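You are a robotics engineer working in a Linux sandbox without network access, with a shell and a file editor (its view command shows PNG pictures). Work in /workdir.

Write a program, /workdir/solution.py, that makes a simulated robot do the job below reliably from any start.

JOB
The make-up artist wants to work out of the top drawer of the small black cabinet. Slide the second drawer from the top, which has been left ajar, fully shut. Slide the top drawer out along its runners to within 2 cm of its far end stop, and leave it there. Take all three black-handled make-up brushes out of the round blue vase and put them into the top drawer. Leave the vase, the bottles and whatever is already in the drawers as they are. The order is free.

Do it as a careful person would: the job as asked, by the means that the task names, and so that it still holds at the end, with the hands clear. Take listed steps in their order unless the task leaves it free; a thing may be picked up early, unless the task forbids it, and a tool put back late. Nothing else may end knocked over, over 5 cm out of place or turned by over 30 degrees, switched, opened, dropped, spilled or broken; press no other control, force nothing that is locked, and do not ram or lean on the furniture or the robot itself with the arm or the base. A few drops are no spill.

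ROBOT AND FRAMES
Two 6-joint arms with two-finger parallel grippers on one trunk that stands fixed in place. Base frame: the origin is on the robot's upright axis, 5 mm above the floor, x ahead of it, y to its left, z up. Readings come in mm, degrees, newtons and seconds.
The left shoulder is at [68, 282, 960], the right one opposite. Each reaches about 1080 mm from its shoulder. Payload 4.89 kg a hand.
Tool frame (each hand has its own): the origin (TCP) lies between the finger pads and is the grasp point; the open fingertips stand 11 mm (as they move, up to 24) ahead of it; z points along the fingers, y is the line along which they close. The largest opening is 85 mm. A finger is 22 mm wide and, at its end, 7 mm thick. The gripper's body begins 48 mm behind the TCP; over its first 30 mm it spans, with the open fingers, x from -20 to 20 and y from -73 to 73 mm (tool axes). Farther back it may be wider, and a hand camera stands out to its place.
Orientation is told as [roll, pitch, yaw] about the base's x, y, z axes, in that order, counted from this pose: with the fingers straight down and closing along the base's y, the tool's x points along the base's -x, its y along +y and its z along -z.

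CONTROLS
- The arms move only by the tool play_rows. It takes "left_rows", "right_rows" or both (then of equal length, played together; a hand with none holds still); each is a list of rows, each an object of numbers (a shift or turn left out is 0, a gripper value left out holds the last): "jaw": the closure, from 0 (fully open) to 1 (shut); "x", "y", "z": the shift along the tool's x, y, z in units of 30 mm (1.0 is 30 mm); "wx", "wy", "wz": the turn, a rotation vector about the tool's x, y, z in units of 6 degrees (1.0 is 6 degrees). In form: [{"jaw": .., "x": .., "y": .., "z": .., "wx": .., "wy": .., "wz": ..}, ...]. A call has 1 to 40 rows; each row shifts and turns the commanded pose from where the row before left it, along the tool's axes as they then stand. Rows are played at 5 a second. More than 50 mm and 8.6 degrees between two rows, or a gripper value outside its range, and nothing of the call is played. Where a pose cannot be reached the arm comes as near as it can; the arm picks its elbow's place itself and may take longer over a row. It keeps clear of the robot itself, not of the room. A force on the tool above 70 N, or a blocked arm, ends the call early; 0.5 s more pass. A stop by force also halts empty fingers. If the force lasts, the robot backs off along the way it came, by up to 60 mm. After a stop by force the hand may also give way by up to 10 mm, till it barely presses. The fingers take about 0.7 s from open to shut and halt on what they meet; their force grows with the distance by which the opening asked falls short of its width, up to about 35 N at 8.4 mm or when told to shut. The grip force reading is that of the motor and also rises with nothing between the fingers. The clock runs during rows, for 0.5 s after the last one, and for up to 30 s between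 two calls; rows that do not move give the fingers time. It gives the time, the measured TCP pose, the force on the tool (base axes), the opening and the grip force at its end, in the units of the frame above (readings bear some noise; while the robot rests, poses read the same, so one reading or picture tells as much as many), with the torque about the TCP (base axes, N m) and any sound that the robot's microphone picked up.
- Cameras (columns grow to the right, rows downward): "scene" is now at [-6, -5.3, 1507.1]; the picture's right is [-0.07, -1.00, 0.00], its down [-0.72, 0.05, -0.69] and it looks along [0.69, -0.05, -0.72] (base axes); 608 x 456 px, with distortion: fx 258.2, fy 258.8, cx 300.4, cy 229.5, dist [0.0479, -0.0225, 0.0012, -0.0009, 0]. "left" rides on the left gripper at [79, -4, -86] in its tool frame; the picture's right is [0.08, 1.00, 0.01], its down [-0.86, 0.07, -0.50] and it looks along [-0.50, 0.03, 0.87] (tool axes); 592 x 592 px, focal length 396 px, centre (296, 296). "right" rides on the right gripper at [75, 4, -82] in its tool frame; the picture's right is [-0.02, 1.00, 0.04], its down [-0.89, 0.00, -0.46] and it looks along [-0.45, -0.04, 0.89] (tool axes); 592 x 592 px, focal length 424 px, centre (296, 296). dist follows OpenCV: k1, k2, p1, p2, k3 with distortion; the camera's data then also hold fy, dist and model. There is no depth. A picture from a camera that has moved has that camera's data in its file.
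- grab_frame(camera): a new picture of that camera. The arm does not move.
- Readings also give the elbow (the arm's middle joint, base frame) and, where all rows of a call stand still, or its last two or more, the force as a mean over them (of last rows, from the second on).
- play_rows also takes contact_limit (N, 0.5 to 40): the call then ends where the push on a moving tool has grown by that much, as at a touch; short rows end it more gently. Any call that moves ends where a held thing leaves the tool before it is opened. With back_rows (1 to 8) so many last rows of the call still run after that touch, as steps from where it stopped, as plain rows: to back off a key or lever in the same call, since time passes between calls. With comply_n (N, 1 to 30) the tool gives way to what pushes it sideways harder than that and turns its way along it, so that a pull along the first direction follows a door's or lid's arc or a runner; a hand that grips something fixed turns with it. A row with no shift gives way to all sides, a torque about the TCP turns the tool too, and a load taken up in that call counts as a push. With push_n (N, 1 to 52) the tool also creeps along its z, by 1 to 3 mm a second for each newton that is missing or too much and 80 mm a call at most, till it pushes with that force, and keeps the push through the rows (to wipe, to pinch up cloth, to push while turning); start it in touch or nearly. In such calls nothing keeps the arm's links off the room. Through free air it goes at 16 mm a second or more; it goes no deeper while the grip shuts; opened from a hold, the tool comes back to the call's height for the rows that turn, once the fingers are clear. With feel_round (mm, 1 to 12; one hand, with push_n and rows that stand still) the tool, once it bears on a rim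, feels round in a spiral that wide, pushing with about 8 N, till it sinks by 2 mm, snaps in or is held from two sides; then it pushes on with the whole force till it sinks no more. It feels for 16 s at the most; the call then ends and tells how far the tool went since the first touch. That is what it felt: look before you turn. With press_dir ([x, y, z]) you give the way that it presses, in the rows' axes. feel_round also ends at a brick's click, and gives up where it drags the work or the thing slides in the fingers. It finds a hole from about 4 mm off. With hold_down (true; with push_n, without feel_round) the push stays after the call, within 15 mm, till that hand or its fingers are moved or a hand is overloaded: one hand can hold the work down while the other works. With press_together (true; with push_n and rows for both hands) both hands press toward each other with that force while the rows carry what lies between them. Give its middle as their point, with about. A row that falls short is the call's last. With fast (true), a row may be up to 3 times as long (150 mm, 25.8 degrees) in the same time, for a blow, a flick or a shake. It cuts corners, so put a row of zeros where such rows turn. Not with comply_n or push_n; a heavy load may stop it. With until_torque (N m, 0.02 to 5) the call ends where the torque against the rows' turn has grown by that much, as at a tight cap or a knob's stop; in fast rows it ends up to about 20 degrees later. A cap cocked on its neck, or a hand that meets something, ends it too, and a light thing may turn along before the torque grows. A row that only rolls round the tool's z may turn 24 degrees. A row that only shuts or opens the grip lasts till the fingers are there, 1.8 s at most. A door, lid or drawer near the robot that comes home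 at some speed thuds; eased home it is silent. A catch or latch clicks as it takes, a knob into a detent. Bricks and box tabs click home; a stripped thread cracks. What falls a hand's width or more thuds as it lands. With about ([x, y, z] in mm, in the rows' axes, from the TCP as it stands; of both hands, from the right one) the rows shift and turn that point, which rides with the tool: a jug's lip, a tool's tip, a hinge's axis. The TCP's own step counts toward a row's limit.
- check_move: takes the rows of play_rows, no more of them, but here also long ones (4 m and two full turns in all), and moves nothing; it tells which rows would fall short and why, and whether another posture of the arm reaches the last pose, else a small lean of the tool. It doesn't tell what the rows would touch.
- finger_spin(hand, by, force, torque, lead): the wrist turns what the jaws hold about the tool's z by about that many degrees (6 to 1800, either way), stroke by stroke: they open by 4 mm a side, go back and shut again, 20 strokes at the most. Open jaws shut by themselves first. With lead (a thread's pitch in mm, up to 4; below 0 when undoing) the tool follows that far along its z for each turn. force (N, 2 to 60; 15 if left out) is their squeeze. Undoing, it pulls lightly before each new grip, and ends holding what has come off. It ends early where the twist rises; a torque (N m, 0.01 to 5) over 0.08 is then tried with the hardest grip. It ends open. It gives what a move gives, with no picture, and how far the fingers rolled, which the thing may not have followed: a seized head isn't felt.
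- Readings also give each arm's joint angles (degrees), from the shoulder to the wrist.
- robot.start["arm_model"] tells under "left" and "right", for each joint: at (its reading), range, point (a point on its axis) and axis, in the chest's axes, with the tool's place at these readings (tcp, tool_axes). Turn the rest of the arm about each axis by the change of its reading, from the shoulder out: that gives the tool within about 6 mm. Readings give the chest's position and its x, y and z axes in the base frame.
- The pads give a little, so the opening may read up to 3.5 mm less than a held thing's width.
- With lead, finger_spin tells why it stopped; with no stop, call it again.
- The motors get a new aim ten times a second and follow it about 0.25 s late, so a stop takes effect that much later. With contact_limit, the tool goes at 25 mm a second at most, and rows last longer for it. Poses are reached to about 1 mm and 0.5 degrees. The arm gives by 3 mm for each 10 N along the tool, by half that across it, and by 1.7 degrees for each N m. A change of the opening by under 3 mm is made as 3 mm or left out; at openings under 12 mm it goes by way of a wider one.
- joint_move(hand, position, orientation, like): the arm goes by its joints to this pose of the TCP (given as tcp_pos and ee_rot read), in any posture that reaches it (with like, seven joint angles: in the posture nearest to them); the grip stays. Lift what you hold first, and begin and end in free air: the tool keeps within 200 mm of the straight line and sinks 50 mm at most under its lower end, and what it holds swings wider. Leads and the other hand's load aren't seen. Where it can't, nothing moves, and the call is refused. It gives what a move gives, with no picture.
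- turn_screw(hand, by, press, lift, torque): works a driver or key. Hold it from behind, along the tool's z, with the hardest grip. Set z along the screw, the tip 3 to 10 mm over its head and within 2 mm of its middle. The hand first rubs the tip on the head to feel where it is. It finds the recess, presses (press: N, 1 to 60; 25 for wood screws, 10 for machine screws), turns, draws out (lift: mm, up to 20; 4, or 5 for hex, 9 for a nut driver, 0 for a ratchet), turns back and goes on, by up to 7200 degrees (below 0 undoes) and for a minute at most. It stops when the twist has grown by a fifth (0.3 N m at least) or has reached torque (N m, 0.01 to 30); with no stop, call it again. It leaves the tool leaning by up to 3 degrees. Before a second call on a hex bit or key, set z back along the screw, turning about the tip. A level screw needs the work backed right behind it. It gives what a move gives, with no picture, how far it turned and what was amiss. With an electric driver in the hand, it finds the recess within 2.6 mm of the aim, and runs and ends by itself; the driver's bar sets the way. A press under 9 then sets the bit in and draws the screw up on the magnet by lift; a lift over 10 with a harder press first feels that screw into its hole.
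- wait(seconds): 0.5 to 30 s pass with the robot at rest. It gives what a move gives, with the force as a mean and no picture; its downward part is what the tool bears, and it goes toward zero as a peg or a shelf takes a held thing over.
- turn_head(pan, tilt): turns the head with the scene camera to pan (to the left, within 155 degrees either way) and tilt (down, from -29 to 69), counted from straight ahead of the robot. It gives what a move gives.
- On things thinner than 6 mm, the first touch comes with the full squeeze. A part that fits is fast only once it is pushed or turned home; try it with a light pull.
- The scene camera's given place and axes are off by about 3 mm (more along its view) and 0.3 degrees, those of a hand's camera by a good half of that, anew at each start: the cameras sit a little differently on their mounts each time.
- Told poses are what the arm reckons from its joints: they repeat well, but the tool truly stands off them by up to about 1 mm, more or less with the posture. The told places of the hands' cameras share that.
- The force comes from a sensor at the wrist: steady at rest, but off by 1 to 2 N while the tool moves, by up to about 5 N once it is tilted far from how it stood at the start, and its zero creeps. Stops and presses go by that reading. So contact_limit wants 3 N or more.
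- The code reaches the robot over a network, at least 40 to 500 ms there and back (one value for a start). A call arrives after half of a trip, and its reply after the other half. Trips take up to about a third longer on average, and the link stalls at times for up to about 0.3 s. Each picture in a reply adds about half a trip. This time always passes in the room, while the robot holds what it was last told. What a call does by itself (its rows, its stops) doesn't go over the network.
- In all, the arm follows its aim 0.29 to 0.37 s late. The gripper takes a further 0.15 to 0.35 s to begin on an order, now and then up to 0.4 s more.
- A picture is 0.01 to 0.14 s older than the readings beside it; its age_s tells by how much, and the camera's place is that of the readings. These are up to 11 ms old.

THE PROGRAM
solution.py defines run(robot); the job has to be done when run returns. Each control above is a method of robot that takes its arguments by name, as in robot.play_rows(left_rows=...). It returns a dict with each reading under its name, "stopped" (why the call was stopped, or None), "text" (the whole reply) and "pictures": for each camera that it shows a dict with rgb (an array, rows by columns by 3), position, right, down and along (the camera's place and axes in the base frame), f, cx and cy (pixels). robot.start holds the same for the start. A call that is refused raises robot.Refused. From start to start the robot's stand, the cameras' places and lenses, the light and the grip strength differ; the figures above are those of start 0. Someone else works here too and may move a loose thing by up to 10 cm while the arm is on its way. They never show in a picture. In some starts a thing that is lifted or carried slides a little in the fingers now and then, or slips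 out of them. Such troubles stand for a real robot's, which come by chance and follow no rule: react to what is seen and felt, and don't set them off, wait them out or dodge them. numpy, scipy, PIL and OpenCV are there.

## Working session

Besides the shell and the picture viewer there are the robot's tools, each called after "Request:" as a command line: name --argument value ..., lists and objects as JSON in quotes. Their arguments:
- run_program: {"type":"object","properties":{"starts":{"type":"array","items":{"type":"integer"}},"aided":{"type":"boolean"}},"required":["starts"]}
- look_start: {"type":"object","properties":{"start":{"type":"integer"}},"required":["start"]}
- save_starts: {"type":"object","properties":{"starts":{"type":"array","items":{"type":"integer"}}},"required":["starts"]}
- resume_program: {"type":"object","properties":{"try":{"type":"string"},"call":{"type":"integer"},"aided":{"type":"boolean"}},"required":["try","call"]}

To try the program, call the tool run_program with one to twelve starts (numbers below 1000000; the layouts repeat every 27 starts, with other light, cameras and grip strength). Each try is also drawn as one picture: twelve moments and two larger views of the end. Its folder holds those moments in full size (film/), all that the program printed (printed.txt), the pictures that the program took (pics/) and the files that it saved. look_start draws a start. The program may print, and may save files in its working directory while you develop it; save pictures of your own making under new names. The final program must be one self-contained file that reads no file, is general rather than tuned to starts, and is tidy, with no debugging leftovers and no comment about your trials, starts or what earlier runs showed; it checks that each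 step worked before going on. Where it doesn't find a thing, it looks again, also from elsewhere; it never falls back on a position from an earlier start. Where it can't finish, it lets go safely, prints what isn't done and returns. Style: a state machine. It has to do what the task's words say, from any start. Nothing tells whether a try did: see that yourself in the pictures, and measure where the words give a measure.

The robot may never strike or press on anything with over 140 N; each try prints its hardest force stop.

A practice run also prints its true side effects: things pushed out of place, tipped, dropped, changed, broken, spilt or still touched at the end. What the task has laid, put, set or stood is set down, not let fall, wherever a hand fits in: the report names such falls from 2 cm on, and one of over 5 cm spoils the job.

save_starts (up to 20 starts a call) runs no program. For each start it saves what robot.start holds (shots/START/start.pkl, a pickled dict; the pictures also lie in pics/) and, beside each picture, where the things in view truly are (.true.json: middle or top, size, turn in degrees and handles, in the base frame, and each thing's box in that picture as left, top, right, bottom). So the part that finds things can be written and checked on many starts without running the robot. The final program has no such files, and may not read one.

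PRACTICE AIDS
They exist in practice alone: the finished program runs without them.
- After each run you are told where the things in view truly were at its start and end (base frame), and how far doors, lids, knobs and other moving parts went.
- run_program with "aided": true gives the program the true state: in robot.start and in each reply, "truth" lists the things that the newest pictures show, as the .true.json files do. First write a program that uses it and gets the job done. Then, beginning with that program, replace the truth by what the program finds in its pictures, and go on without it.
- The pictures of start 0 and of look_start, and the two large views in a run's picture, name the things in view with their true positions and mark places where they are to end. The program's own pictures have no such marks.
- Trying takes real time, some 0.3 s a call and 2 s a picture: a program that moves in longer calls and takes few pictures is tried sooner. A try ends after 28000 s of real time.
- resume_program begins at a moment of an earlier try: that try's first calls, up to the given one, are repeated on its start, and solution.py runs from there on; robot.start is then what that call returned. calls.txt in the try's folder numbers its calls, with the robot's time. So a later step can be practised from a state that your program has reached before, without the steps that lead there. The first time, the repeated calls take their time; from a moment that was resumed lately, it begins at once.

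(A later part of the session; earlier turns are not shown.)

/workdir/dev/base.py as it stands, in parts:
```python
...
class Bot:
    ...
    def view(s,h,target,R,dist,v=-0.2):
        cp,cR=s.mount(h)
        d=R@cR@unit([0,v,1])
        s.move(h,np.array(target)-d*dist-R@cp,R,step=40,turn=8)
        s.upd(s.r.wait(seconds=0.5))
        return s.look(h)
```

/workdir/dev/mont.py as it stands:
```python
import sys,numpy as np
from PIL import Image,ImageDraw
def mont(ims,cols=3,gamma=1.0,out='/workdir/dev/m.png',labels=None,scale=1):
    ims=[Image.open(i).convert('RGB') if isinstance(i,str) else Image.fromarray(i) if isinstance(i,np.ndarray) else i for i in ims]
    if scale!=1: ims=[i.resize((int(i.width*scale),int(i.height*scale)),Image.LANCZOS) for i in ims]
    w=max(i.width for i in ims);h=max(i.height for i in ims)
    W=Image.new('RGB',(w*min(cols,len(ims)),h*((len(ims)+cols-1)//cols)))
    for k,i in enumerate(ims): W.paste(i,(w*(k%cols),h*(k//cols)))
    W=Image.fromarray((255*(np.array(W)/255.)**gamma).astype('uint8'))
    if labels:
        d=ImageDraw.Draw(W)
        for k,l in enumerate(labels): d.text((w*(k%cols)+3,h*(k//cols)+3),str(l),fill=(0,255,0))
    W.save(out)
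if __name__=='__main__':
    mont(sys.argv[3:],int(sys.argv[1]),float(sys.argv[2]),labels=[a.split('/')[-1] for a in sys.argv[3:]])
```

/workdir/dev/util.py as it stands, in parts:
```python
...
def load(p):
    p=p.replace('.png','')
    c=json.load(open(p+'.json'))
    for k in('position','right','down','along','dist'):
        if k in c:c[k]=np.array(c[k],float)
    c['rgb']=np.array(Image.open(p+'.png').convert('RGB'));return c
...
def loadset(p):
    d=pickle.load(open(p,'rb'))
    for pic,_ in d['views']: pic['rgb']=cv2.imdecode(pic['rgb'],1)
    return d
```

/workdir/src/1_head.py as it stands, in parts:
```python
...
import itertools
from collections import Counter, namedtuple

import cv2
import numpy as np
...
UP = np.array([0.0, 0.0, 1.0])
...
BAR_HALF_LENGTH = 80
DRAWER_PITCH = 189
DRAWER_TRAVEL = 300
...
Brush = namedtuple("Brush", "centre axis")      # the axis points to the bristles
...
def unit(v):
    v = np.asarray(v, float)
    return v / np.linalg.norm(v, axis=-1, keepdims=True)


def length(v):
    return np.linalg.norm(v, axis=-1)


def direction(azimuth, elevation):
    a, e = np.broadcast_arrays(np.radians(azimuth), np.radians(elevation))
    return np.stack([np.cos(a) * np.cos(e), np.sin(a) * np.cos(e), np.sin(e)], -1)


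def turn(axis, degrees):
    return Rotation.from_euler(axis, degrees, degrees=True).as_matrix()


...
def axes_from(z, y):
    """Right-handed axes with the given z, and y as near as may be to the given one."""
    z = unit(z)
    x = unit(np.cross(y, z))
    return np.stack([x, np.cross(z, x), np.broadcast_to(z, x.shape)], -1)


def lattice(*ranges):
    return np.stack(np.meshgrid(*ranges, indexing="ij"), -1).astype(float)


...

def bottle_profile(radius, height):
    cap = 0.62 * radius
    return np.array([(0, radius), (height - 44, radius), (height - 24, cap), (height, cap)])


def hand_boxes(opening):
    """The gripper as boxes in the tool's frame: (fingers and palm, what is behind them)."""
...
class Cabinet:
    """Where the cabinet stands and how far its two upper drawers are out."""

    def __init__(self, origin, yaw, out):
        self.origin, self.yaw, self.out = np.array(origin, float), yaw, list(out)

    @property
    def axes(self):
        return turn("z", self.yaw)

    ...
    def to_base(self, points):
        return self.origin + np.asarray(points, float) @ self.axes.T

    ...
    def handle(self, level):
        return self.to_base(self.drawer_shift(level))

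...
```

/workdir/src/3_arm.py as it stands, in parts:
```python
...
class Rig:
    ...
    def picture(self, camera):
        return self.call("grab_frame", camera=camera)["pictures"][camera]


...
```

View /workdir/dev/m.png

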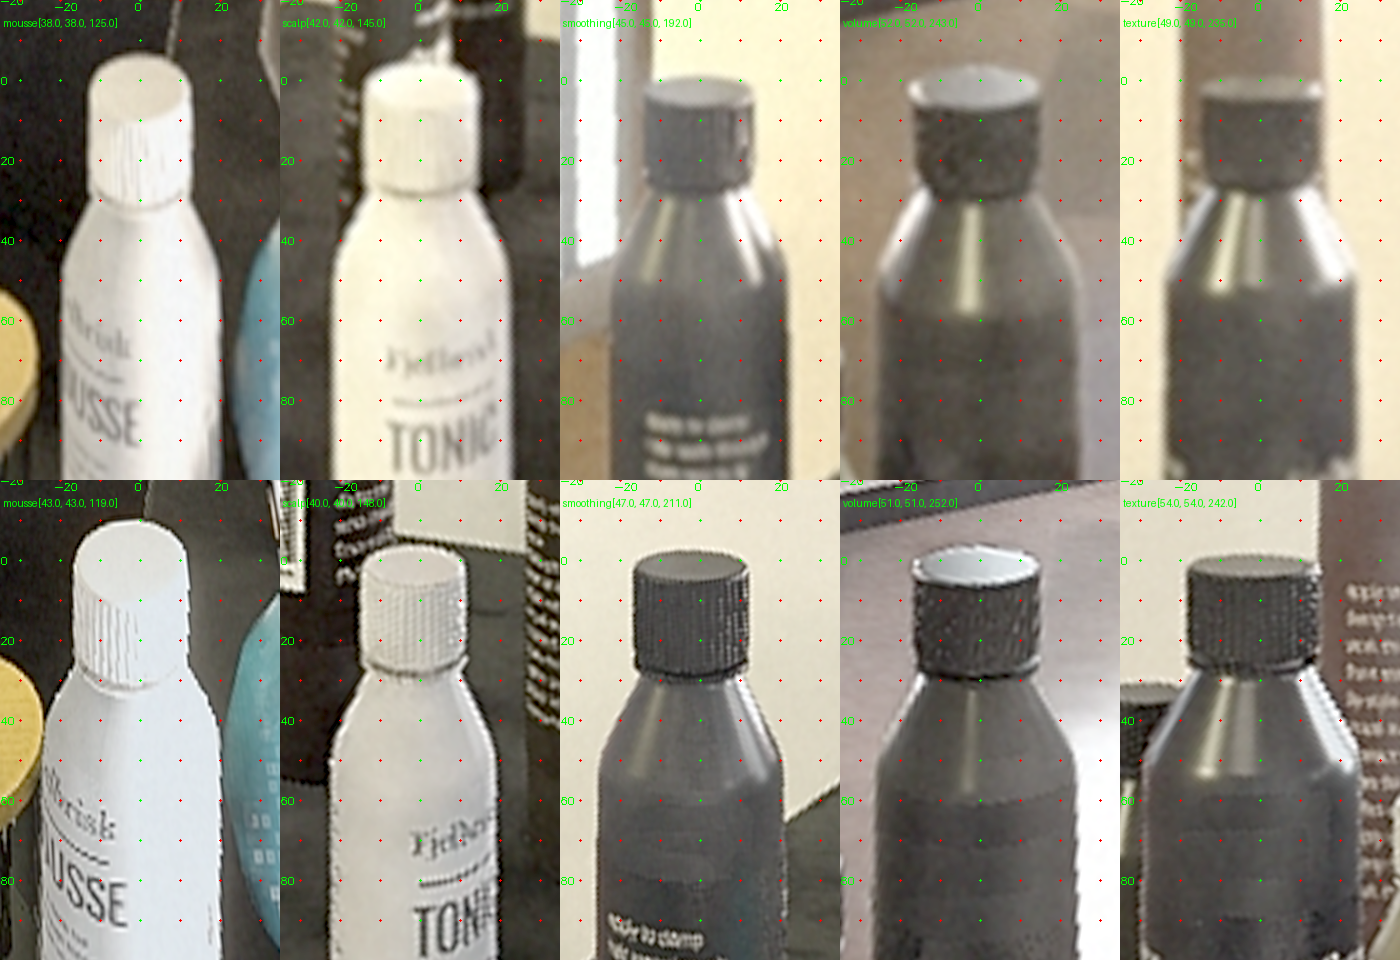

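```bash
cd /workdir && python - <<'E'
s=open('src/1_head.py').read()
s=s.replace('''def bottle_profile(radius, height):
    cap = 0.62 * radius
    return np.array([(0, radius), (height - 44, radius), (height - 24, cap), (height, cap)])
''','''def bottle_profile(radius, height):
    """The profile of a bottle with a sloping shoulder and a screw cap (or of each of many)."""
    cap = 4.2 + 0.44 * radius
    return np.stack([np.stack([0 * height, height - 25 - radius, height - 24, height], -1),
                     np.stack([radius, radius, cap, cap], -1)], -1)
''')
s=s.replace("from collections import Counter, namedtuple\n","from collections import Counter, namedtuple\nfrom functools import cached_property\n")
open('src/1_head.py','w').write(s)
E
cat > src/2_vision.py <<'E'
# -------------------------------------------------------------------- seeing

def blur(image, sigma):
    return cv2.GaussianBlur(image, (0, 0), sigma)


def disc(size):
    return cv2.getStructuringElement(cv2.MORPH_ELLIPSE, (int(size) | 1,) * 2)


class View:
    """A picture without distortion, its camera, and which pixels the fingers leave free."""

    def __init__(self, picture, fingers=()):
        self.eye, self.focal, rgb = np.array(picture["position"], float), picture["f"], picture["rgb"]
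        lens = np.array([[self.focal, 0, picture["cx"]],
                         [0, picture.get("fy", self.focal), picture["cy"]], [0, 0, 1]])
        if "dist" in picture:
            rgb = cv2.undistort(rgb, lens, np.array(picture["dist"], float))
        self.matrix = (axes_from(picture["along"], picture["down"]) @ lens.T).astype(np.float32)
        self.rgb = np.asarray(rgb, np.float32) / 255
        self.grey = self.rgb.mean(2)
        free = np.ones(self.grey.shape, np.float32)
        for corners in fingers:
            cv2.fillConvexPoly(free, cv2.convexHull(self.project(corners).astype(np.int32)), 0)
        self.free = cv2.erode(free, disc(15))

    def project(self, points):
        q = (points - self.eye).astype(np.float32) @ self.matrix
        return q[..., :2] / np.maximum(q[..., 2:], 1)

    def pixels_per_mm(self, point):
        return self.focal / length(point - self.eye)

    def read(self, image, pixels):
        """The image's values at any array of pixels; 0 outside the picture."""
        flat = pixels.reshape(-1, 2)
        rows = np.pad(flat, ((0, -len(flat) % 1024), (0, 0))).reshape(-1, 1024, 2)
        values = cv2.remap(image, rows, None, cv2.INTER_LINEAR).reshape(-1, *image.shape[2:])
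        return values[:len(flat)].reshape(pixels.shape[:-1] + image.shape[2:])

    def sample(self, image, points):
        return self.read(image, self.project(points))

    def chrome(self, near):
        """How much each pixel looks like a thin bright bar on black, at about that place."""
        tone, scale = np.sqrt(self.grey), self.pixels_per_mm(near)
        ground = cv2.morphologyEx(blur(tone, 1), cv2.MORPH_OPEN, disc(22 * scale + 3))
        bright = np.clip((tone - ground - 0.1) / 0.15, 0, 1) * (ground < 0.5) * self.free
        return cv2.morphologyEx(bright, cv2.MORPH_CLOSE, disc(4 * scale))


def refine(score, start, spread, rounds=7, count=250):
    """The parameters near start with the highest score, and that score."""
    random = np.random.default_rng(0)
    elite = np.array(start, float)[None]
    cloud = elite + random.normal(size=(count, len(start))) * spread
    for _ in range(rounds):
        cloud = np.vstack([elite, cloud])
        scores = score(cloud)
        elite = cloud[np.argsort(-scores)[:count // 12]]
        cloud = elite[:5].mean(0) + random.normal(size=(count, len(elite))) @ (
            elite - elite.mean(0)) * 1.2 / np.sqrt(len(elite))
    return elite[0], scores.max()


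def peaks(places, scores, size, count):
    """The places with the highest local maxima of a grid of scores."""
    top = (scores == ndimage.maximum_filter(scores, size)) & (scores > 0)
    return places[top][np.argsort(-scores[top])[:count]]


def fit_handle(views, maps, centre, yaw, spread):
    """The level bar near centre that all the views show best: ((x, y, z, yaw), score)."""
    ends = BAR_HALF_LENGTH + np.arange(2, 15, 4)
    places = np.r_[np.linspace(-1, 1, 40) * (BAR_HALF_LENGTH - 2), ends, -ends]
    weights = np.where(np.abs(places) < BAR_HALF_LENGTH, 1, -1) / 40
    maps = [blur(image, max(3 * view.pixels_per_mm(centre), 1)) for view, image in zip(views, maps)]

    def score(bars):
        points = bars[:, None, :3] + places[:, None] * direction(bars[:, 3:] + 90, 0)
        each = np.array([view.sample(image, points) @ weights for view, image in zip(views, maps)])
        return (each.mean(0) + each.min(0)) / 2
    return refine(score, [*centre, yaw], (spread, 2 * spread, spread, 3))


def find_cabinet(views):
    """The cabinet, from the handles of its two upper drawers; None if they are not both seen."""
    places = lattice(np.arange(280, 950, 6), np.arange(-350, 500, 6), np.arange(450, 900, 6))
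    maps = [view.chrome(places.mean((0, 1, 2))) for view in views]
    agreed = np.min([view.sample(cv2.dilate(image, disc(5)), places) for view, image in zip(views, maps)], 0)
    support = ndimage.uniform_filter(agreed, (3, 25, 1))
    bars = [fit_handle(views, maps, place, 0, 6) for place in peaks(places, support, (7, 25, 7), 12)]
    pairs = []
    for (upper, upper_score), (lower, lower_score) in itertools.permutations(bars, 2):
        yaw = (upper[3] + lower[3]) / 2
        x, y, z = (upper[:3] - lower[:3]) @ turn("z", yaw)
        if (min(upper_score, lower_score) > 0.3 and abs(upper[3] - lower[3]) < 7
                and -15 < x < DRAWER_TRAVEL and abs(y) < 20 and abs(z - DRAWER_PITCH) < 20):
            pairs.append((upper_score + lower_score, Cabinet(upper[:3], yaw, (0, max(x, 0)))))
    return max(pairs, key=lambda pair: pair[0])[1] if pairs else None


E
cat > dev/lib.py <<'E'
import sys,time
sys.path.insert(0,'/workdir/dev')
from util import *
cv2.setNumThreads(1)
for f in ('1_head','2_vision','3_arm'): exec(compile(open(f'/workdir/src/{f}.py').read(),f'/workdir/src/{f}.py','exec'))
RUNS=sorted(glob.glob('/workdir/runs/00[89]_*'))
def sets(r,tag):
    out=[]
    for f in sorted(glob.glob(f'{r}/set*_{tag}.pkl')):
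        d=loadset(f);d['V']=[View(p,fi) for p,fi in d['views']];d['f']=f;out.append(d)
    return out
def tcab(r):
    T=pickle.load(open(glob.glob(r+'/set00*')[0],'rb'))['T']
    t=T['black cabinet top drawer'];t2=T['black cabinet second drawer']
    a=np.array(t['centre'])-t2['handles'][0]
    return Cabinet(t['handles'][0],np.degrees(np.arctan2(a[1],a[0])),[0,t2['now']])
def tb(t): return Brush(np.array(t['centre']),direction(t['yaw'],90-t['tilt']))
def pmap(f,xs):
    import multiprocessing as mp
    with mp.get_context('fork').Pool(2) as p: return p.map(f,xs,1)
E
cat > dev/t_cab.py <<'E'
from lib import *
def one(r):
    c=tcab(r);d=sets(r,'cabinet')[0];t=time.time();f=find_cabinet(d['V']);o=[r[-7:],len(d['V'])]
    if f:o+=[f.origin-c.origin,round(f.yaw-c.yaw,1),round(f.out[1]-c.out[1],1),round(time.time()-t,1)]
    o+=[[round(float(fit_handle(d['V'],[v.chrome(c.origin) for v in d['V']],c.handle(l),c.yaw,3)[1]),2) for l in(0,1)]]
    for l in(1,0):
        V=sets(r,f'handle{l}')[0]['V'];h=(f or c).handle(l)
        b,s=fit_handle(V,[v.chrome(h) for v in V],h,(f or c).yaw,6)
        o+=['|',len(V),b-np.r_[c.handle(l),c.yaw],round(float(s),2)]
    return ' '.join(map(str,o))
print('\n'.join(pmap(one,RUNS)))
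E
cd dev && export OMP_NUM_THREADS=1 OPENBLAS_NUM_THREADS=1 && python t_cab.py
```

```text
_start9 3 [0.61, 0.22] | 1 [ 4.6 -1.7 -5.1  0. ] 0.83 | 2 [ 1.3 -1.7  1.2  0.1] 0.82
start27 3 [ 0.6 -0.3 -1.6] -0.2 0.0 0.4 [0.77, 0.76] | 2 [ 1.5  1.8  1.4 -0. ] 0.85 | 2 [-0.4  0.8  2.   0.3] 0.82
start28 3 [-0.1  0.5 -0.5] -0.3 -2.5 0.3 [0.73, 0.77] | 2 [1.5 1.8 0.1 0.5] 0.86 | 2 [1.7 0.3 0.5 0.6] 0.85
start29 3 [ 5.3 -2.  -4.1] 0.7 5.9 0.3 [0.65, 0.67] | 2 [ 0.4 -1.3  2.4  0.6] 0.82 | 2 [-0.4  0.   2.5  0.7] 0.85
start30 3 [ 9.4  2.8 -5.5] -0.6 11.4 0.3 [0.57, 0.54] | 2 [-0.7 -1.1  1.8 -0. ] 0.84 | 2 [-2.4 -0.1  2.3 -0. ] 0.86
start31 3 [0.69, 0.19] | 1 [ 3.  -1.9 -2.3  0.2] 0.87 | 2 [-0.4 -1.5  1.5  0.4] 0.86
start32 3 [ 5.9  2.5 -2.4] -0.4 4.0 0.3 [0.7, 0.53] | 1 [2.3 0.3 0.4 0.6] 0.84 | 2 [ 1.9 -0.5  1.4  0.6] 0.85
start33 3 [0.71, 0.51] | 1 [ 1.7 -4.6 -3.3  0.8] 0.81 | 2 [-3.  -2.1  2.7  0.8] 0.85
start34 3 [ 4.4  0.7 -5.2] 0.5 11.6 0.3 [0.66, 0.53] | 2 [-1.7  2.   1.2 -0.4] 0.87 | 2 [-2.5  1.2  1.1  0.2] 0.86
start35 3 [-0.7  1.3  2.7] 1.7 4.4 0.3 [0.72, 0.68] | 1 [-2.2 -1.3  3.9  0.5] 0.88 | 2 [-1.7  2.2  1.  -0. ] 0.85
start37 3 [ 0.  -1.5  0.4] 0.2 0.9 0.3 [0.76, 0.73] | 2 [ 0.8 -0.6  0.3  0.3] 0.87 | 2 [-0.5 -0.7  0.8  0.5] 0.86
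start38 3 [ 0.3  0.3 -1.9] 2.1 2.4 0.3 [0.78, 0.36] | 2 [ 0.6  2.7  0.  -0.1] 0.85 | 2 [0.5 1.9 0.4 0.2] 0.84
start39 3 [ 6.8 -1.4 -4. ] 0.0 9.1 0.3 [0.67, 0.57] | 1 [ 1.9 -3.1  0.1  0.5] 0.86 | 2 [-2.7 -0.8  2.9  0.3] 0.85
```

```bash
cd /workdir/dev && cat > v.py <<'E'
from lib import *
ims=[]
for r in [RUNS[i] for i in (5,7,4)]:
    c=tcab(r);d=sets(r,'cabinet')[0]
    for v in d['V']:
        u=v.project(c.handle(0)/2+c.handle(1)/2).astype(int);w=int(300*v.pixels_per_mm(c.origin))
        a=(v.rgb*255).astype('u1').copy();m=np.dstack([v.chrome(np.array([615,75,675]))*255]*3).astype('u1')
        for l in(0,1):
            for s in(-80,80):cv2.circle(m,v.project(c.handle(l)+s*c.axes[:,1]).round().astype(int),0,(255,0,0),-1)
        for x in(a,m):ims.append(cv2.resize(cv2.getRectSubPix(x,(2*w,2*w),(float(u[0]),float(u[1]))),(320,320)))
mont(ims,6,0.7)
E
python v.py
```

```text
(no output)
```

View /workdir/dev/m.png

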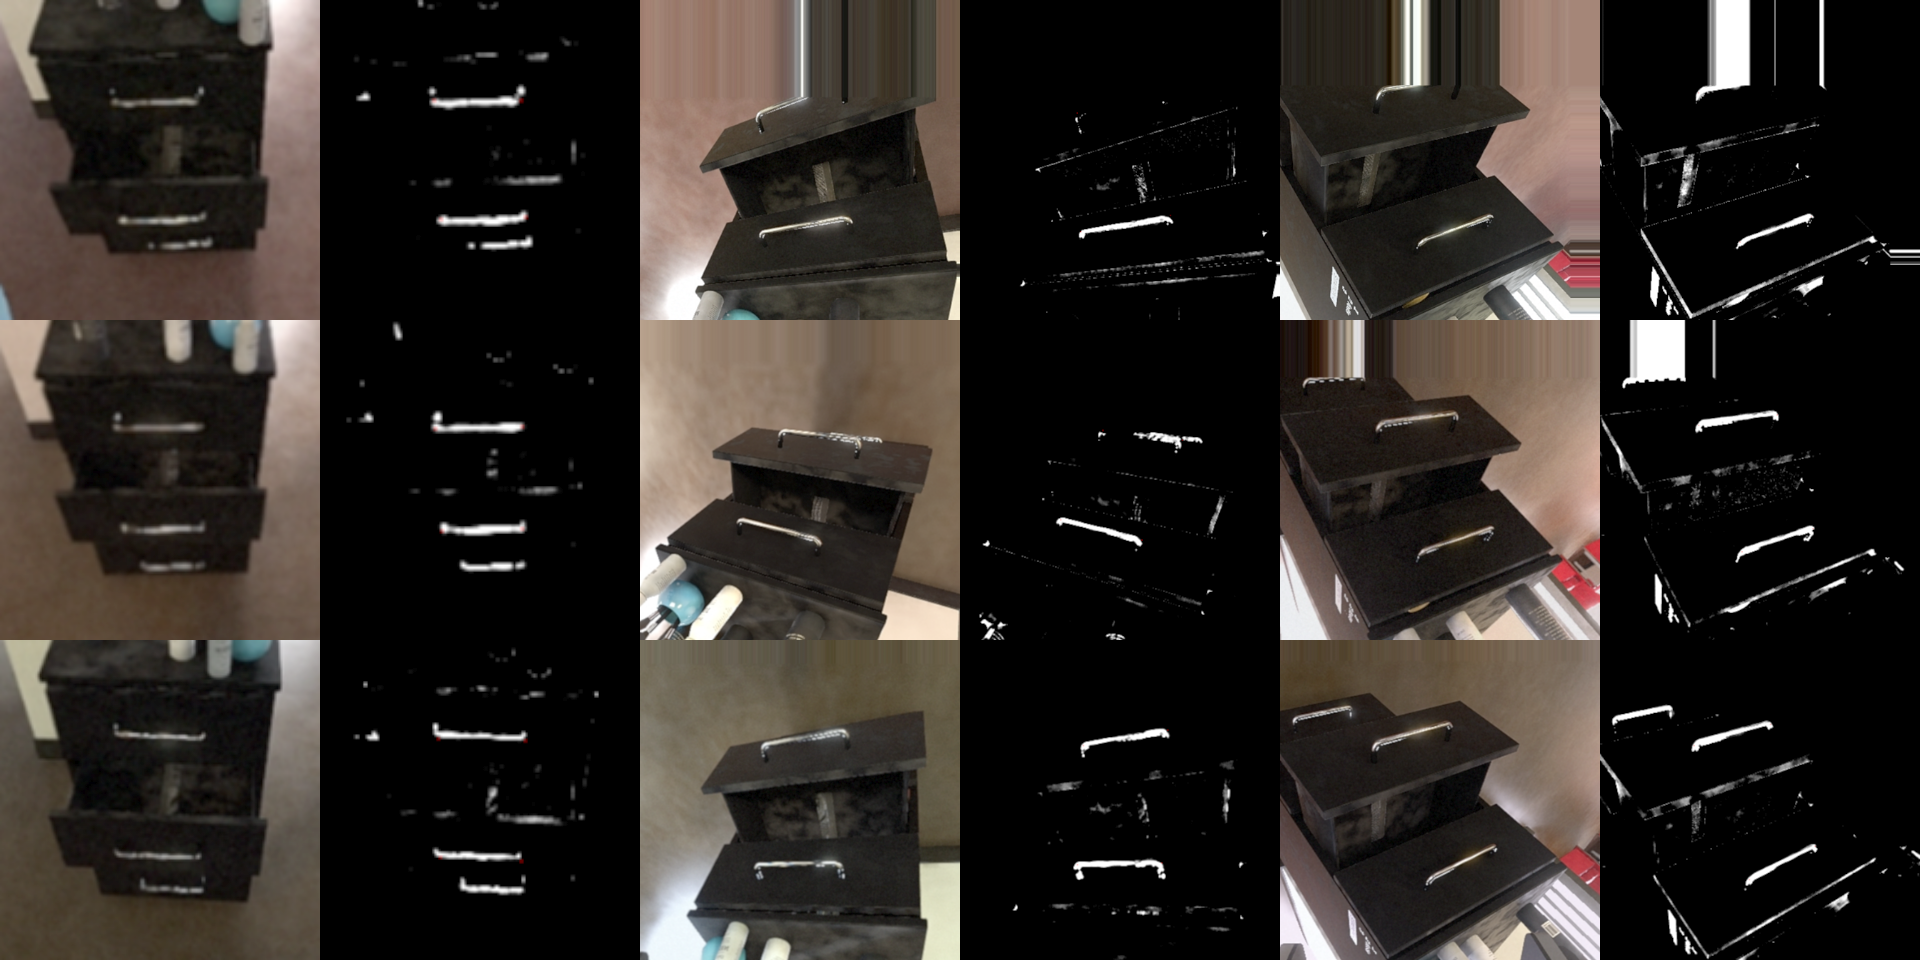

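```bash
cd /workdir && python - <<'E'
s=open('src/2_vision.py').read()
s=s[:s.index("def find_cabinet")]+'''def measure_drawer(views, cabinet, level):
    """How far the handle of that drawer is seen to be out; None if it is not seen."""
    outs = np.arange(-40.0, DRAWER_TRAVEL + 30)
    points = cabinet.to_base(lattice(-outs, np.linspace(-65, 65, 27), [-DRAWER_PITCH * level])[:, :, 0])
    each = [view.sample(view.chrome(cabinet.handle(level)), points).mean(1) for view in views]
    support = ndimage.gaussian_filter1d(np.sum(np.square(each), 0), 6)
    return outs[support.argmax()] if support.max() > 0.3 else None


def find_cabinet(views):
    """The cabinet, from the handles of its two upper drawers; None if they are not both seen."""
    places = lattice(np.arange(280, 950, 6), np.arange(-350, 500, 6), np.arange(600, 950, 6))
    maps = [view.chrome(places.mean((0, 1, 2))) for view in views]
    agreed = np.min([view.sample(cv2.dilate(image, disc(5)), places) for view, image in zip(views, maps)], 0)
    support = ndimage.uniform_filter(agreed, (3, 25, 1))
    bars = [fit_handle(views, place, 0) for place in peaks(places, support, (7, 25, 7), 6)]
    for bar, score in sorted(bars, key=lambda fit: -fit[1]):
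        cabinet = Cabinet(bar[:3], bar[3])
        cabinet.out[1] = measure_drawer(views, cabinet, 1)
        if score > 0.45 and cabinet.out[1] is not None:
            return cabinet
    return None


def outline(eye, base, axis, profile, marks):
    """Points and tangents on the outlines that many round things show to a camera at eye."""
    high = np.sum((eye - base) * axis, -1, keepdims=True)
    toward = eye - base - high * axis
    frame = np.stack([unit(toward), np.cross(axis, unit(toward)), np.broadcast_to(axis, base.shape)], 1)
    profile = np.broadcast_to(profile, (len(base), *profile.shape[-2:]))
    part, share = np.array(marks.sides).astype(int), np.array(marks.sides)[:, None] % 1
    step = profile[:, part + 1] - profile[:, part]
    s, r = np.moveaxis(profile[:, part] + share * step, -1, 0)
    slope = step[..., 1] / step[..., 0]
    cos = np.clip((r + slope * (high - s)) / length(toward)[:, None], -1, 1)
    sin = np.sqrt(1 - cos ** 2)
    points = np.stack([r * cos, r * sin, s], -1)
    tangents = np.stack([slope * cos * sin, slope * sin * sin, sin], -1)
    corner, angle = np.array(marks.rims).T
    rims = profile[:, corner, 1:] * direction(angle, 0) + profile[:, corner, :1] * UP
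    points = np.hstack([points, rims])
    tangents = np.hstack([tangents, np.broadcast_to(direction(angle + 90, 0), rims.shape)])
    points, tangents = (np.hstack([half, half * (1, -1, 1)]) @ frame for half in (points, tangents))
    return base[:, None] + points, tangents


def outline_score(views, base, axis, profile, marks, slack):
    """For each view and each of many round things: how well edges run within slack of its outline."""
    return np.array([view.edge_support(*outline(view.eye, base, axis, profile, marks), slack).mean(1)
                     for view in views])


'''
s=s.replace('''

def refine(''','''
    @cached_property
    def edges(self):
        """At each pixel a vector at twice the gradient's angle, of length 1 on a clean edge."""
        tone = blur(np.sqrt(self.rgb + 0.02), 0.9)
        gx, gy = cv2.Sobel(tone, -1, 1, 0), cv2.Sobel(tone, -1, 0, 1)
        xx, yy, xy = (gx * gx).sum(2), (gy * gy).sum(2), (gx * gy).sum(2)
        strength = xx + yy
        weight = self.free / (cv2.dilate(strength, disc(5)) + NOISE_K * np.median(strength) + 1e-4)
        return np.dstack([(xx - yy) * weight, 2 * xy * weight])

    def edge_support(self, points, tangents, slack):
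        """From -1 to 1: whether an edge runs along each tangent, within slack (mm) of its point."""
        sigma = round(max(1.0, 2 * slack * self.pixels_per_mm(points[0, 0]))) / 2
        if sigma not in self.spread_edges:
            self.spread_edges[sigma] = blur(self.edges, sigma) * np.float32(np.hypot(1, sigma))
        pixels = self.project(points)
        dx, dy = np.moveaxis(self.project(points + tangents) - pixels, -1, 0)
        a, b = np.moveaxis(self.read(self.spread_edges[sigma], pixels), -1, 0)
        return np.clip((a * (dy * dy - dx * dx) - 2 * b * dx * dy) / (dx * dx + dy * dy + 1e-4), -1, 1)


def refine(''')
s=s.replace("        self.free = cv2.erode(free, disc(15))\n","        self.free = cv2.erode(free, disc(15))\n        self.spread_edges = {}\n")
s=s.replace('''def blur(''','''# Where an outline is looked for: sides as a part of the profile plus a share of it,
# rims as (corner of the profile, angle from the side that faces the camera).
Marks = namedtuple("Marks", "sides rims")
BOTTLE_MARKS = Marks((0.15, 0.35, 0.55, 0.75, 0.93, 1.25, 1.7, 2.3, 2.7),
                     ((0, 25), (2, 25), (3, 25), (3, 130), (3, 165)))
VASE_MARKS = Marks((0.5, 1.2, 1.7, 2.15, 2.5, 2.85, 3.3, 3.7), ((4, 20), (4, 70), (4, 120), (4, 160)))
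NOISE_K = 3


def blur(''',1)
open('src/2_vision.py','w').write(s)
s=open('src/2_vision.py').read()
s=s.replace("def fit_handle(views, maps, centre, yaw, spread):","def fit_handle(views, centre, yaw):").replace("blur(image, max(3 * view.pixels_per_mm(centre), 1)) for view, image in zip(views, maps)]","blur(view.chrome(centre), max(3 * view.pixels_per_mm(centre), 1)) for view in views]").replace("(spread, 2 * spread, spread, 3)","(6, 12, 6, 3)")
open('src/2_vision.py','w').write(s)
s=open('src/1_head.py').read()
s=s.replace('''    def __init__(self, origin, yaw, out):
        self.origin, self.yaw, self.out = np.array(origin, float), yaw, list(out)''','''    def __init__(self, origin, yaw):
        self.origin, self.yaw, self.out = np.array(origin, float), yaw, [0.0, 0.0, 0.0]''').replace("how far its two upper drawers are out","how far its drawers, counted from the top, are out")
open('src/1_head.py','w').write(s)
s=open('dev/lib.py').read()
s=s.replace("    return Cabinet(t['handles'][0],np.degrees(np.arctan2(a[1],a[0])),[0,t2['now']])","    c=Cabinet(t['handles'][0],np.degrees(np.arctan2(a[1],a[0])));c.out[1]=t2['now'];return c")
open('dev/lib.py','w').write(s)
E
cat > dev/t_cab.py <<'E'
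from lib import *
def one(r):
    c=tcab(r);d=sets(r,'cabinet')[0];t=time.time();f=find_cabinet(d['V']);o=[r[-7:],len(d['V'])]
    o+=[f.origin-c.origin,round(f.yaw-c.yaw,1),round(f.out[1]-c.out[1],1),round(time.time()-t,1)]
    V=sets(r,'handle0')[0]['V'];b,s=fit_handle(V,f.origin,f.yaw);f.origin,f.yaw=b[:3],b[3]
    o+=['|',b-np.r_[c.origin,c.yaw],round(float(s),2),'second',round(measure_drawer(sets(r,'handle1')[0]['V'],f,1)-c.out[1],1),'shut',[float(measure_drawer(V,f,l) or 0) for l in range(3)]]
    f.out[0]=300;o+=['open',measure_drawer(sets(r,'drawer')[0]['V'],f,0)]
    return ' '.join(map(str,o))
print('\n'.join(pmap(one,RUNS)))
E
cat > dev/t_bot.py <<'E'
from lib import *
def one(r):
    c=tcab(r);d=sets(r,'top')[0];d2=sets(r,'vase')[0];V=d['V']+d2['V'];T=d2['T']
    B={n:np.r_[t['centre'][:2],t['size'][0]/2,t['size'][2]] for n,t in T.items() if 'bottle' in n}
    def score(p,slack=1.2):
        return outline_score(V,np.c_[p[:,:2],np.full(len(p),c.top_z)],UP,bottle_profile(p[:,2],p[:,3]),BOTTLE_MARKS,slack).mean(0)
    o=[r[-7:]]
    for n,b in B.items():
        p,s=refine(score,b,(2,2,1,3),5,120);o.append(f'{n[:3]} {score(b[None],3)[0]:.2f} {s:.2f} {(p-b).round().astype(int)}')
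    return ' '.join(o)
print('\n'.join(pmap(one,RUNS)))
E
cd dev && export OMP_NUM_THREADS=1 OPENBLAS_NUM_THREADS=1 && python t_cab.py; time python t_bot.py
```

```text
_start9 smo 0.29 0.27 [ 1 -1  0 -1] mou 0.59 0.53 [ 1  0  0 -1] sca 0.63 0.60 [ 1  0  0 -1] tex 0.40 0.35 [0 0 0 0] vol 0.51 0.44 [1 0 0 0] tea 0.26 0.25 [ 2  0 -1 -1] glo 0.32 0.32 [ 1  0 -1 -1] hai 0.24 0.23 [ 1 -1 -1 -1] hai 0.36 0.34 [ 1 -1  0  0] rep 0.31 0.29 [0 0 0 0]
start27 smo 0.32 0.28 [-1 -1 -1 -2] mou 0.66 0.61 [ 0  0  0 -2] sca 0.68 0.72 [-1  0  1 -2] glo 0.32 0.34 [-1 -1  0 -2] vol 0.48 0.46 [ 0  2  0 -2] tex 0.36 0.34 [-1  0  0 -2] tea 0.31 0.27 [-1  0  0 -1] hai 0.19 0.22 [-1  1 -1 -3] hai 0.32 0.31 [ 0  1  1 -2] rep 0.30 0.33 [-1  1 -1 -3]
start28 smo 0.24 0.22 [0 0 0 0] mou 0.62 0.60 [ 0  2  0 -1] vol 0.57 0.48 [ 0  0 -1  0] sca 0.67 0.58 [ 1  0  1 -1] tex 0.43 0.36 [ 0  0  0 -1] glo 0.26 0.21 [ 0  0  0 -1] tea 0.30 0.26 [ 0  0  0 -2] hai 0.29 0.27 [-1  0 -1 -1] hai 0.31 0.30 [ 0  0  0 -1] rep 0.22 0.20 [-1  0 -1 -1]
start29 mou 0.51 0.54 [-2  0  0 -2] smo 0.36 0.41 [-2  0  0 -2] sca 0.56 0.62 [-1  0  0 -3] vol 0.45 0.46 [-1  0  0 -2] glo 0.29 0.33 [-1  0  0 -3] tex 0.32 0.32 [ 0  0  0 -2] tea 0.18 0.21 [-2  0  0 -2] hai 0.33 0.35 [-1  0  0 -3] hai 0.24 0.26 [-1  0  0 -3] rep 0.25 0.31 [-2  0 -1 -3]
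start30 mou 0.53 0.49 [ 0  1  0 -4] smo 0.27 0.31 [ 0  0 -1 -3] sca 0.59 0.57 [ 1  1  1 -3] tex 0.33 0.37 [ 1  1  0 -3] vol 0.42 0.40 [ 2  1  0 -3] glo 0.24 0.26 [ 1  1 -1 -3] tea 0.20 0.20 [ 3  1 -1 -4] hai 0.24 0.24 [ 0  1  1 -4] hai 0.26 0.24 [ 0  1  0 -3] rep 0.26 0.26 [ 0  2  0 -3]
start31 smo 0.23 0.29 [-2  2  0 -1] mou 0.51 0.49 [-2  1  1 -2] sca 0.53 0.58 [-1  2  0 -1] hai 0.26 0.29 [-1  2  0  0] tex 0.39 0.35 [-1  2  0 -1] glo 0.20 0.21 [ 0  2 -1 -2] vol 0.50 0.47 [-1  1  0 -1] tea 0.28 0.24 [-1  1  0 -1] hai 0.17 0.18 [ 0  1  0 -1] rep 0.24 0.27 [ 0  2  0 -1]
start32 mou 0.64 0.61 [ 0  1  0 -2] smo 0.36 0.33 [ 0  0  0 -1] sca 0.65 0.60 [ 0  0  0 -1] tex 0.44 0.40 [ 0  0  0 -1] vol 0.52 0.46 [ 0  0  0 -1] tea 0.18 0.20 [ 1 -1 -1 -2] glo 0.29 0.29 [ 0 -1 -1 -1] hai 0.31 0.32 [ 0  0  0 -1] hai 0.28 0.27 [ 0  0  0 -2] rep 0.36 0.38 [-1 -1 -1 -2]
start33 mou 0.53 0.57 [-2  0  1 -3] smo 0.25 0.29 [-2  1  0 -2] vol 0.52 0.46 [ 0  1  0 -1] sca 0.64 0.62 [-1  1  1 -1] tex 0.48 0.43 [-1  1  0 -1] tea 0.21 0.20 [-1  1  0 -2] hai 0.37 0.32 [ 1  0  1 -2] glo 0.28 0.25 [-1  0 -1 -1] hai 0.25 0.25 [-1  1  0 -2] rep 0.31 0.31 [-1 -1 -1 -2]
start34 mou 0.40 0.57 [-3 -1  0 -2] smo 0.28 0.32 [-2  0  0 -2] vol 0.44 0.43 [-1 -2  0 -1] tex 0.39 0.37 [-1 -1  1 -1] sca 0.49 0.62 [-3  0  0 -2] tea 0.18 0.23 [-1 -2  1 -2] hai 0.25 0.27 [-2 -1  0 -2] glo 0.27 0.29 [-1  0 -1 -2] rep 0.24 0.30 [-1 -2  0 -2] hai 0.32 0.34 [-1 -1 -1 -2]
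start35 smo 0.28 0.32 [-1  3  0  1] mou 0.52 0.52 [0 3 1 0] sca 0.40 0.52 [-1  3  1  1] hai 0.21 0.24 [0 3 0 1] tex 0.43 0.49 [0 3 0 2] vol 0.44 0.47 [0 2 0 2] glo 0.25 0.29 [ 0  3 -1  1] tea 0.28 0.27 [2 2 0 0] hai 0.24 0.27 [3 3 1 0] rep 0.26 0.29 [ 1  3 -1  2]
start37 smo 0.37 0.32 [ 0  0  0 -1] sca 0.69 0.62 [0 0 1 0] mou 0.64 0.58 [0 0 1 0] vol 0.56 0.49 [ 0  0  0 -1] tex 0.42 0.38 [ 0 -1  0 -1] hai 0.27 0.25 [ 0 -1 -1 -1] tea 0.27 0.24 [ 1  0  0 -2] glo 0.23 0.22 [-1  0 -1 -1] hai 0.21 0.19 [ 1  1  0 -1] rep 0.26 0.26 [-1 -1 -1 -1]
start38 mou 0.35 0.65 [-4  2  1 -2] vol 0.46 0.49 [-2  2  0 -2] smo 0.22 0.34 [-4  2  0 -2] tex 0.33 0.41 [-3  3  1 -1] sca 0.41 0.72 [-4  2  1 -1] tea 0.23 0.24 [-1  2  0 -2] hai 0.33 0.36 [-1  1  1 -3] glo 0.23 0.28 [-4  1 -1 -1] hai 0.30 0.33 [-3  2 -2 -1] rep 0.27 0.30 [-3  2 -1 -1]
start39 smo 0.28 0.27 [-1  0  0 -2] mou 0.56 0.55 [-2  0  0 -1] sca 0.60 0.61 [-1  0  1 -2] vol 0.48 0.44 [-1  1  0 -1] tex 0.40 0.37 [-1  0  0 -2] glo 0.20 0.25 [ 0  0 -1 -3] tea 0.18 0.21 [-2  0  0 -2] hai 0.17 0.19 [-2  0  0 -3] hai 0.29 0.31 [-3  0  1 -2] rep 0.26 0.31 [-3  0  0 -3]multiprocessing.pool.RemoteTraceback: 
"""
Traceback (most recent call last):
  File "/workdir/dev/t_cab.py", line 6, in one
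    o+=['|',b-np.r_[c.origin,c.yaw],round(float(s),2),'second',round(measure_drawer(sets(r,'handle1')[0]['V'],f,1)-c.out[1],1),'shut',[float(measure_drawer(V,f,l) or 0) for l in range(3)]]
                                                                     ~~~~~~~~~~~~~~~~~~~~~~~~~~~~~~~~~~~~~~~~~~~~~^~~~~~~~~
TypeError: unsupported operand type(s) for -: 'NoneType' and 'float'
"""

The above exception was the direct cause of the following exception:

Traceback (most recent call last):
  File "/workdir/dev/t_cab.py", line 9, in <module>
    print('\n'.join(pmap(one,RUNS)))
                    ~~~~^^^^^^^^^^
  File "/workdir/dev/lib.py", line 20, in pmap
    with mp.get_context('fork').Pool(2) as p: return p.map(f,xs,1)
                                                     ~~~~~^^^^^^^^
TypeError: unsupported operand type(s) for -: 'NoneType' and 'float'

real	0m6.297s
user	0m10.524s
sys	0m0.824s
```

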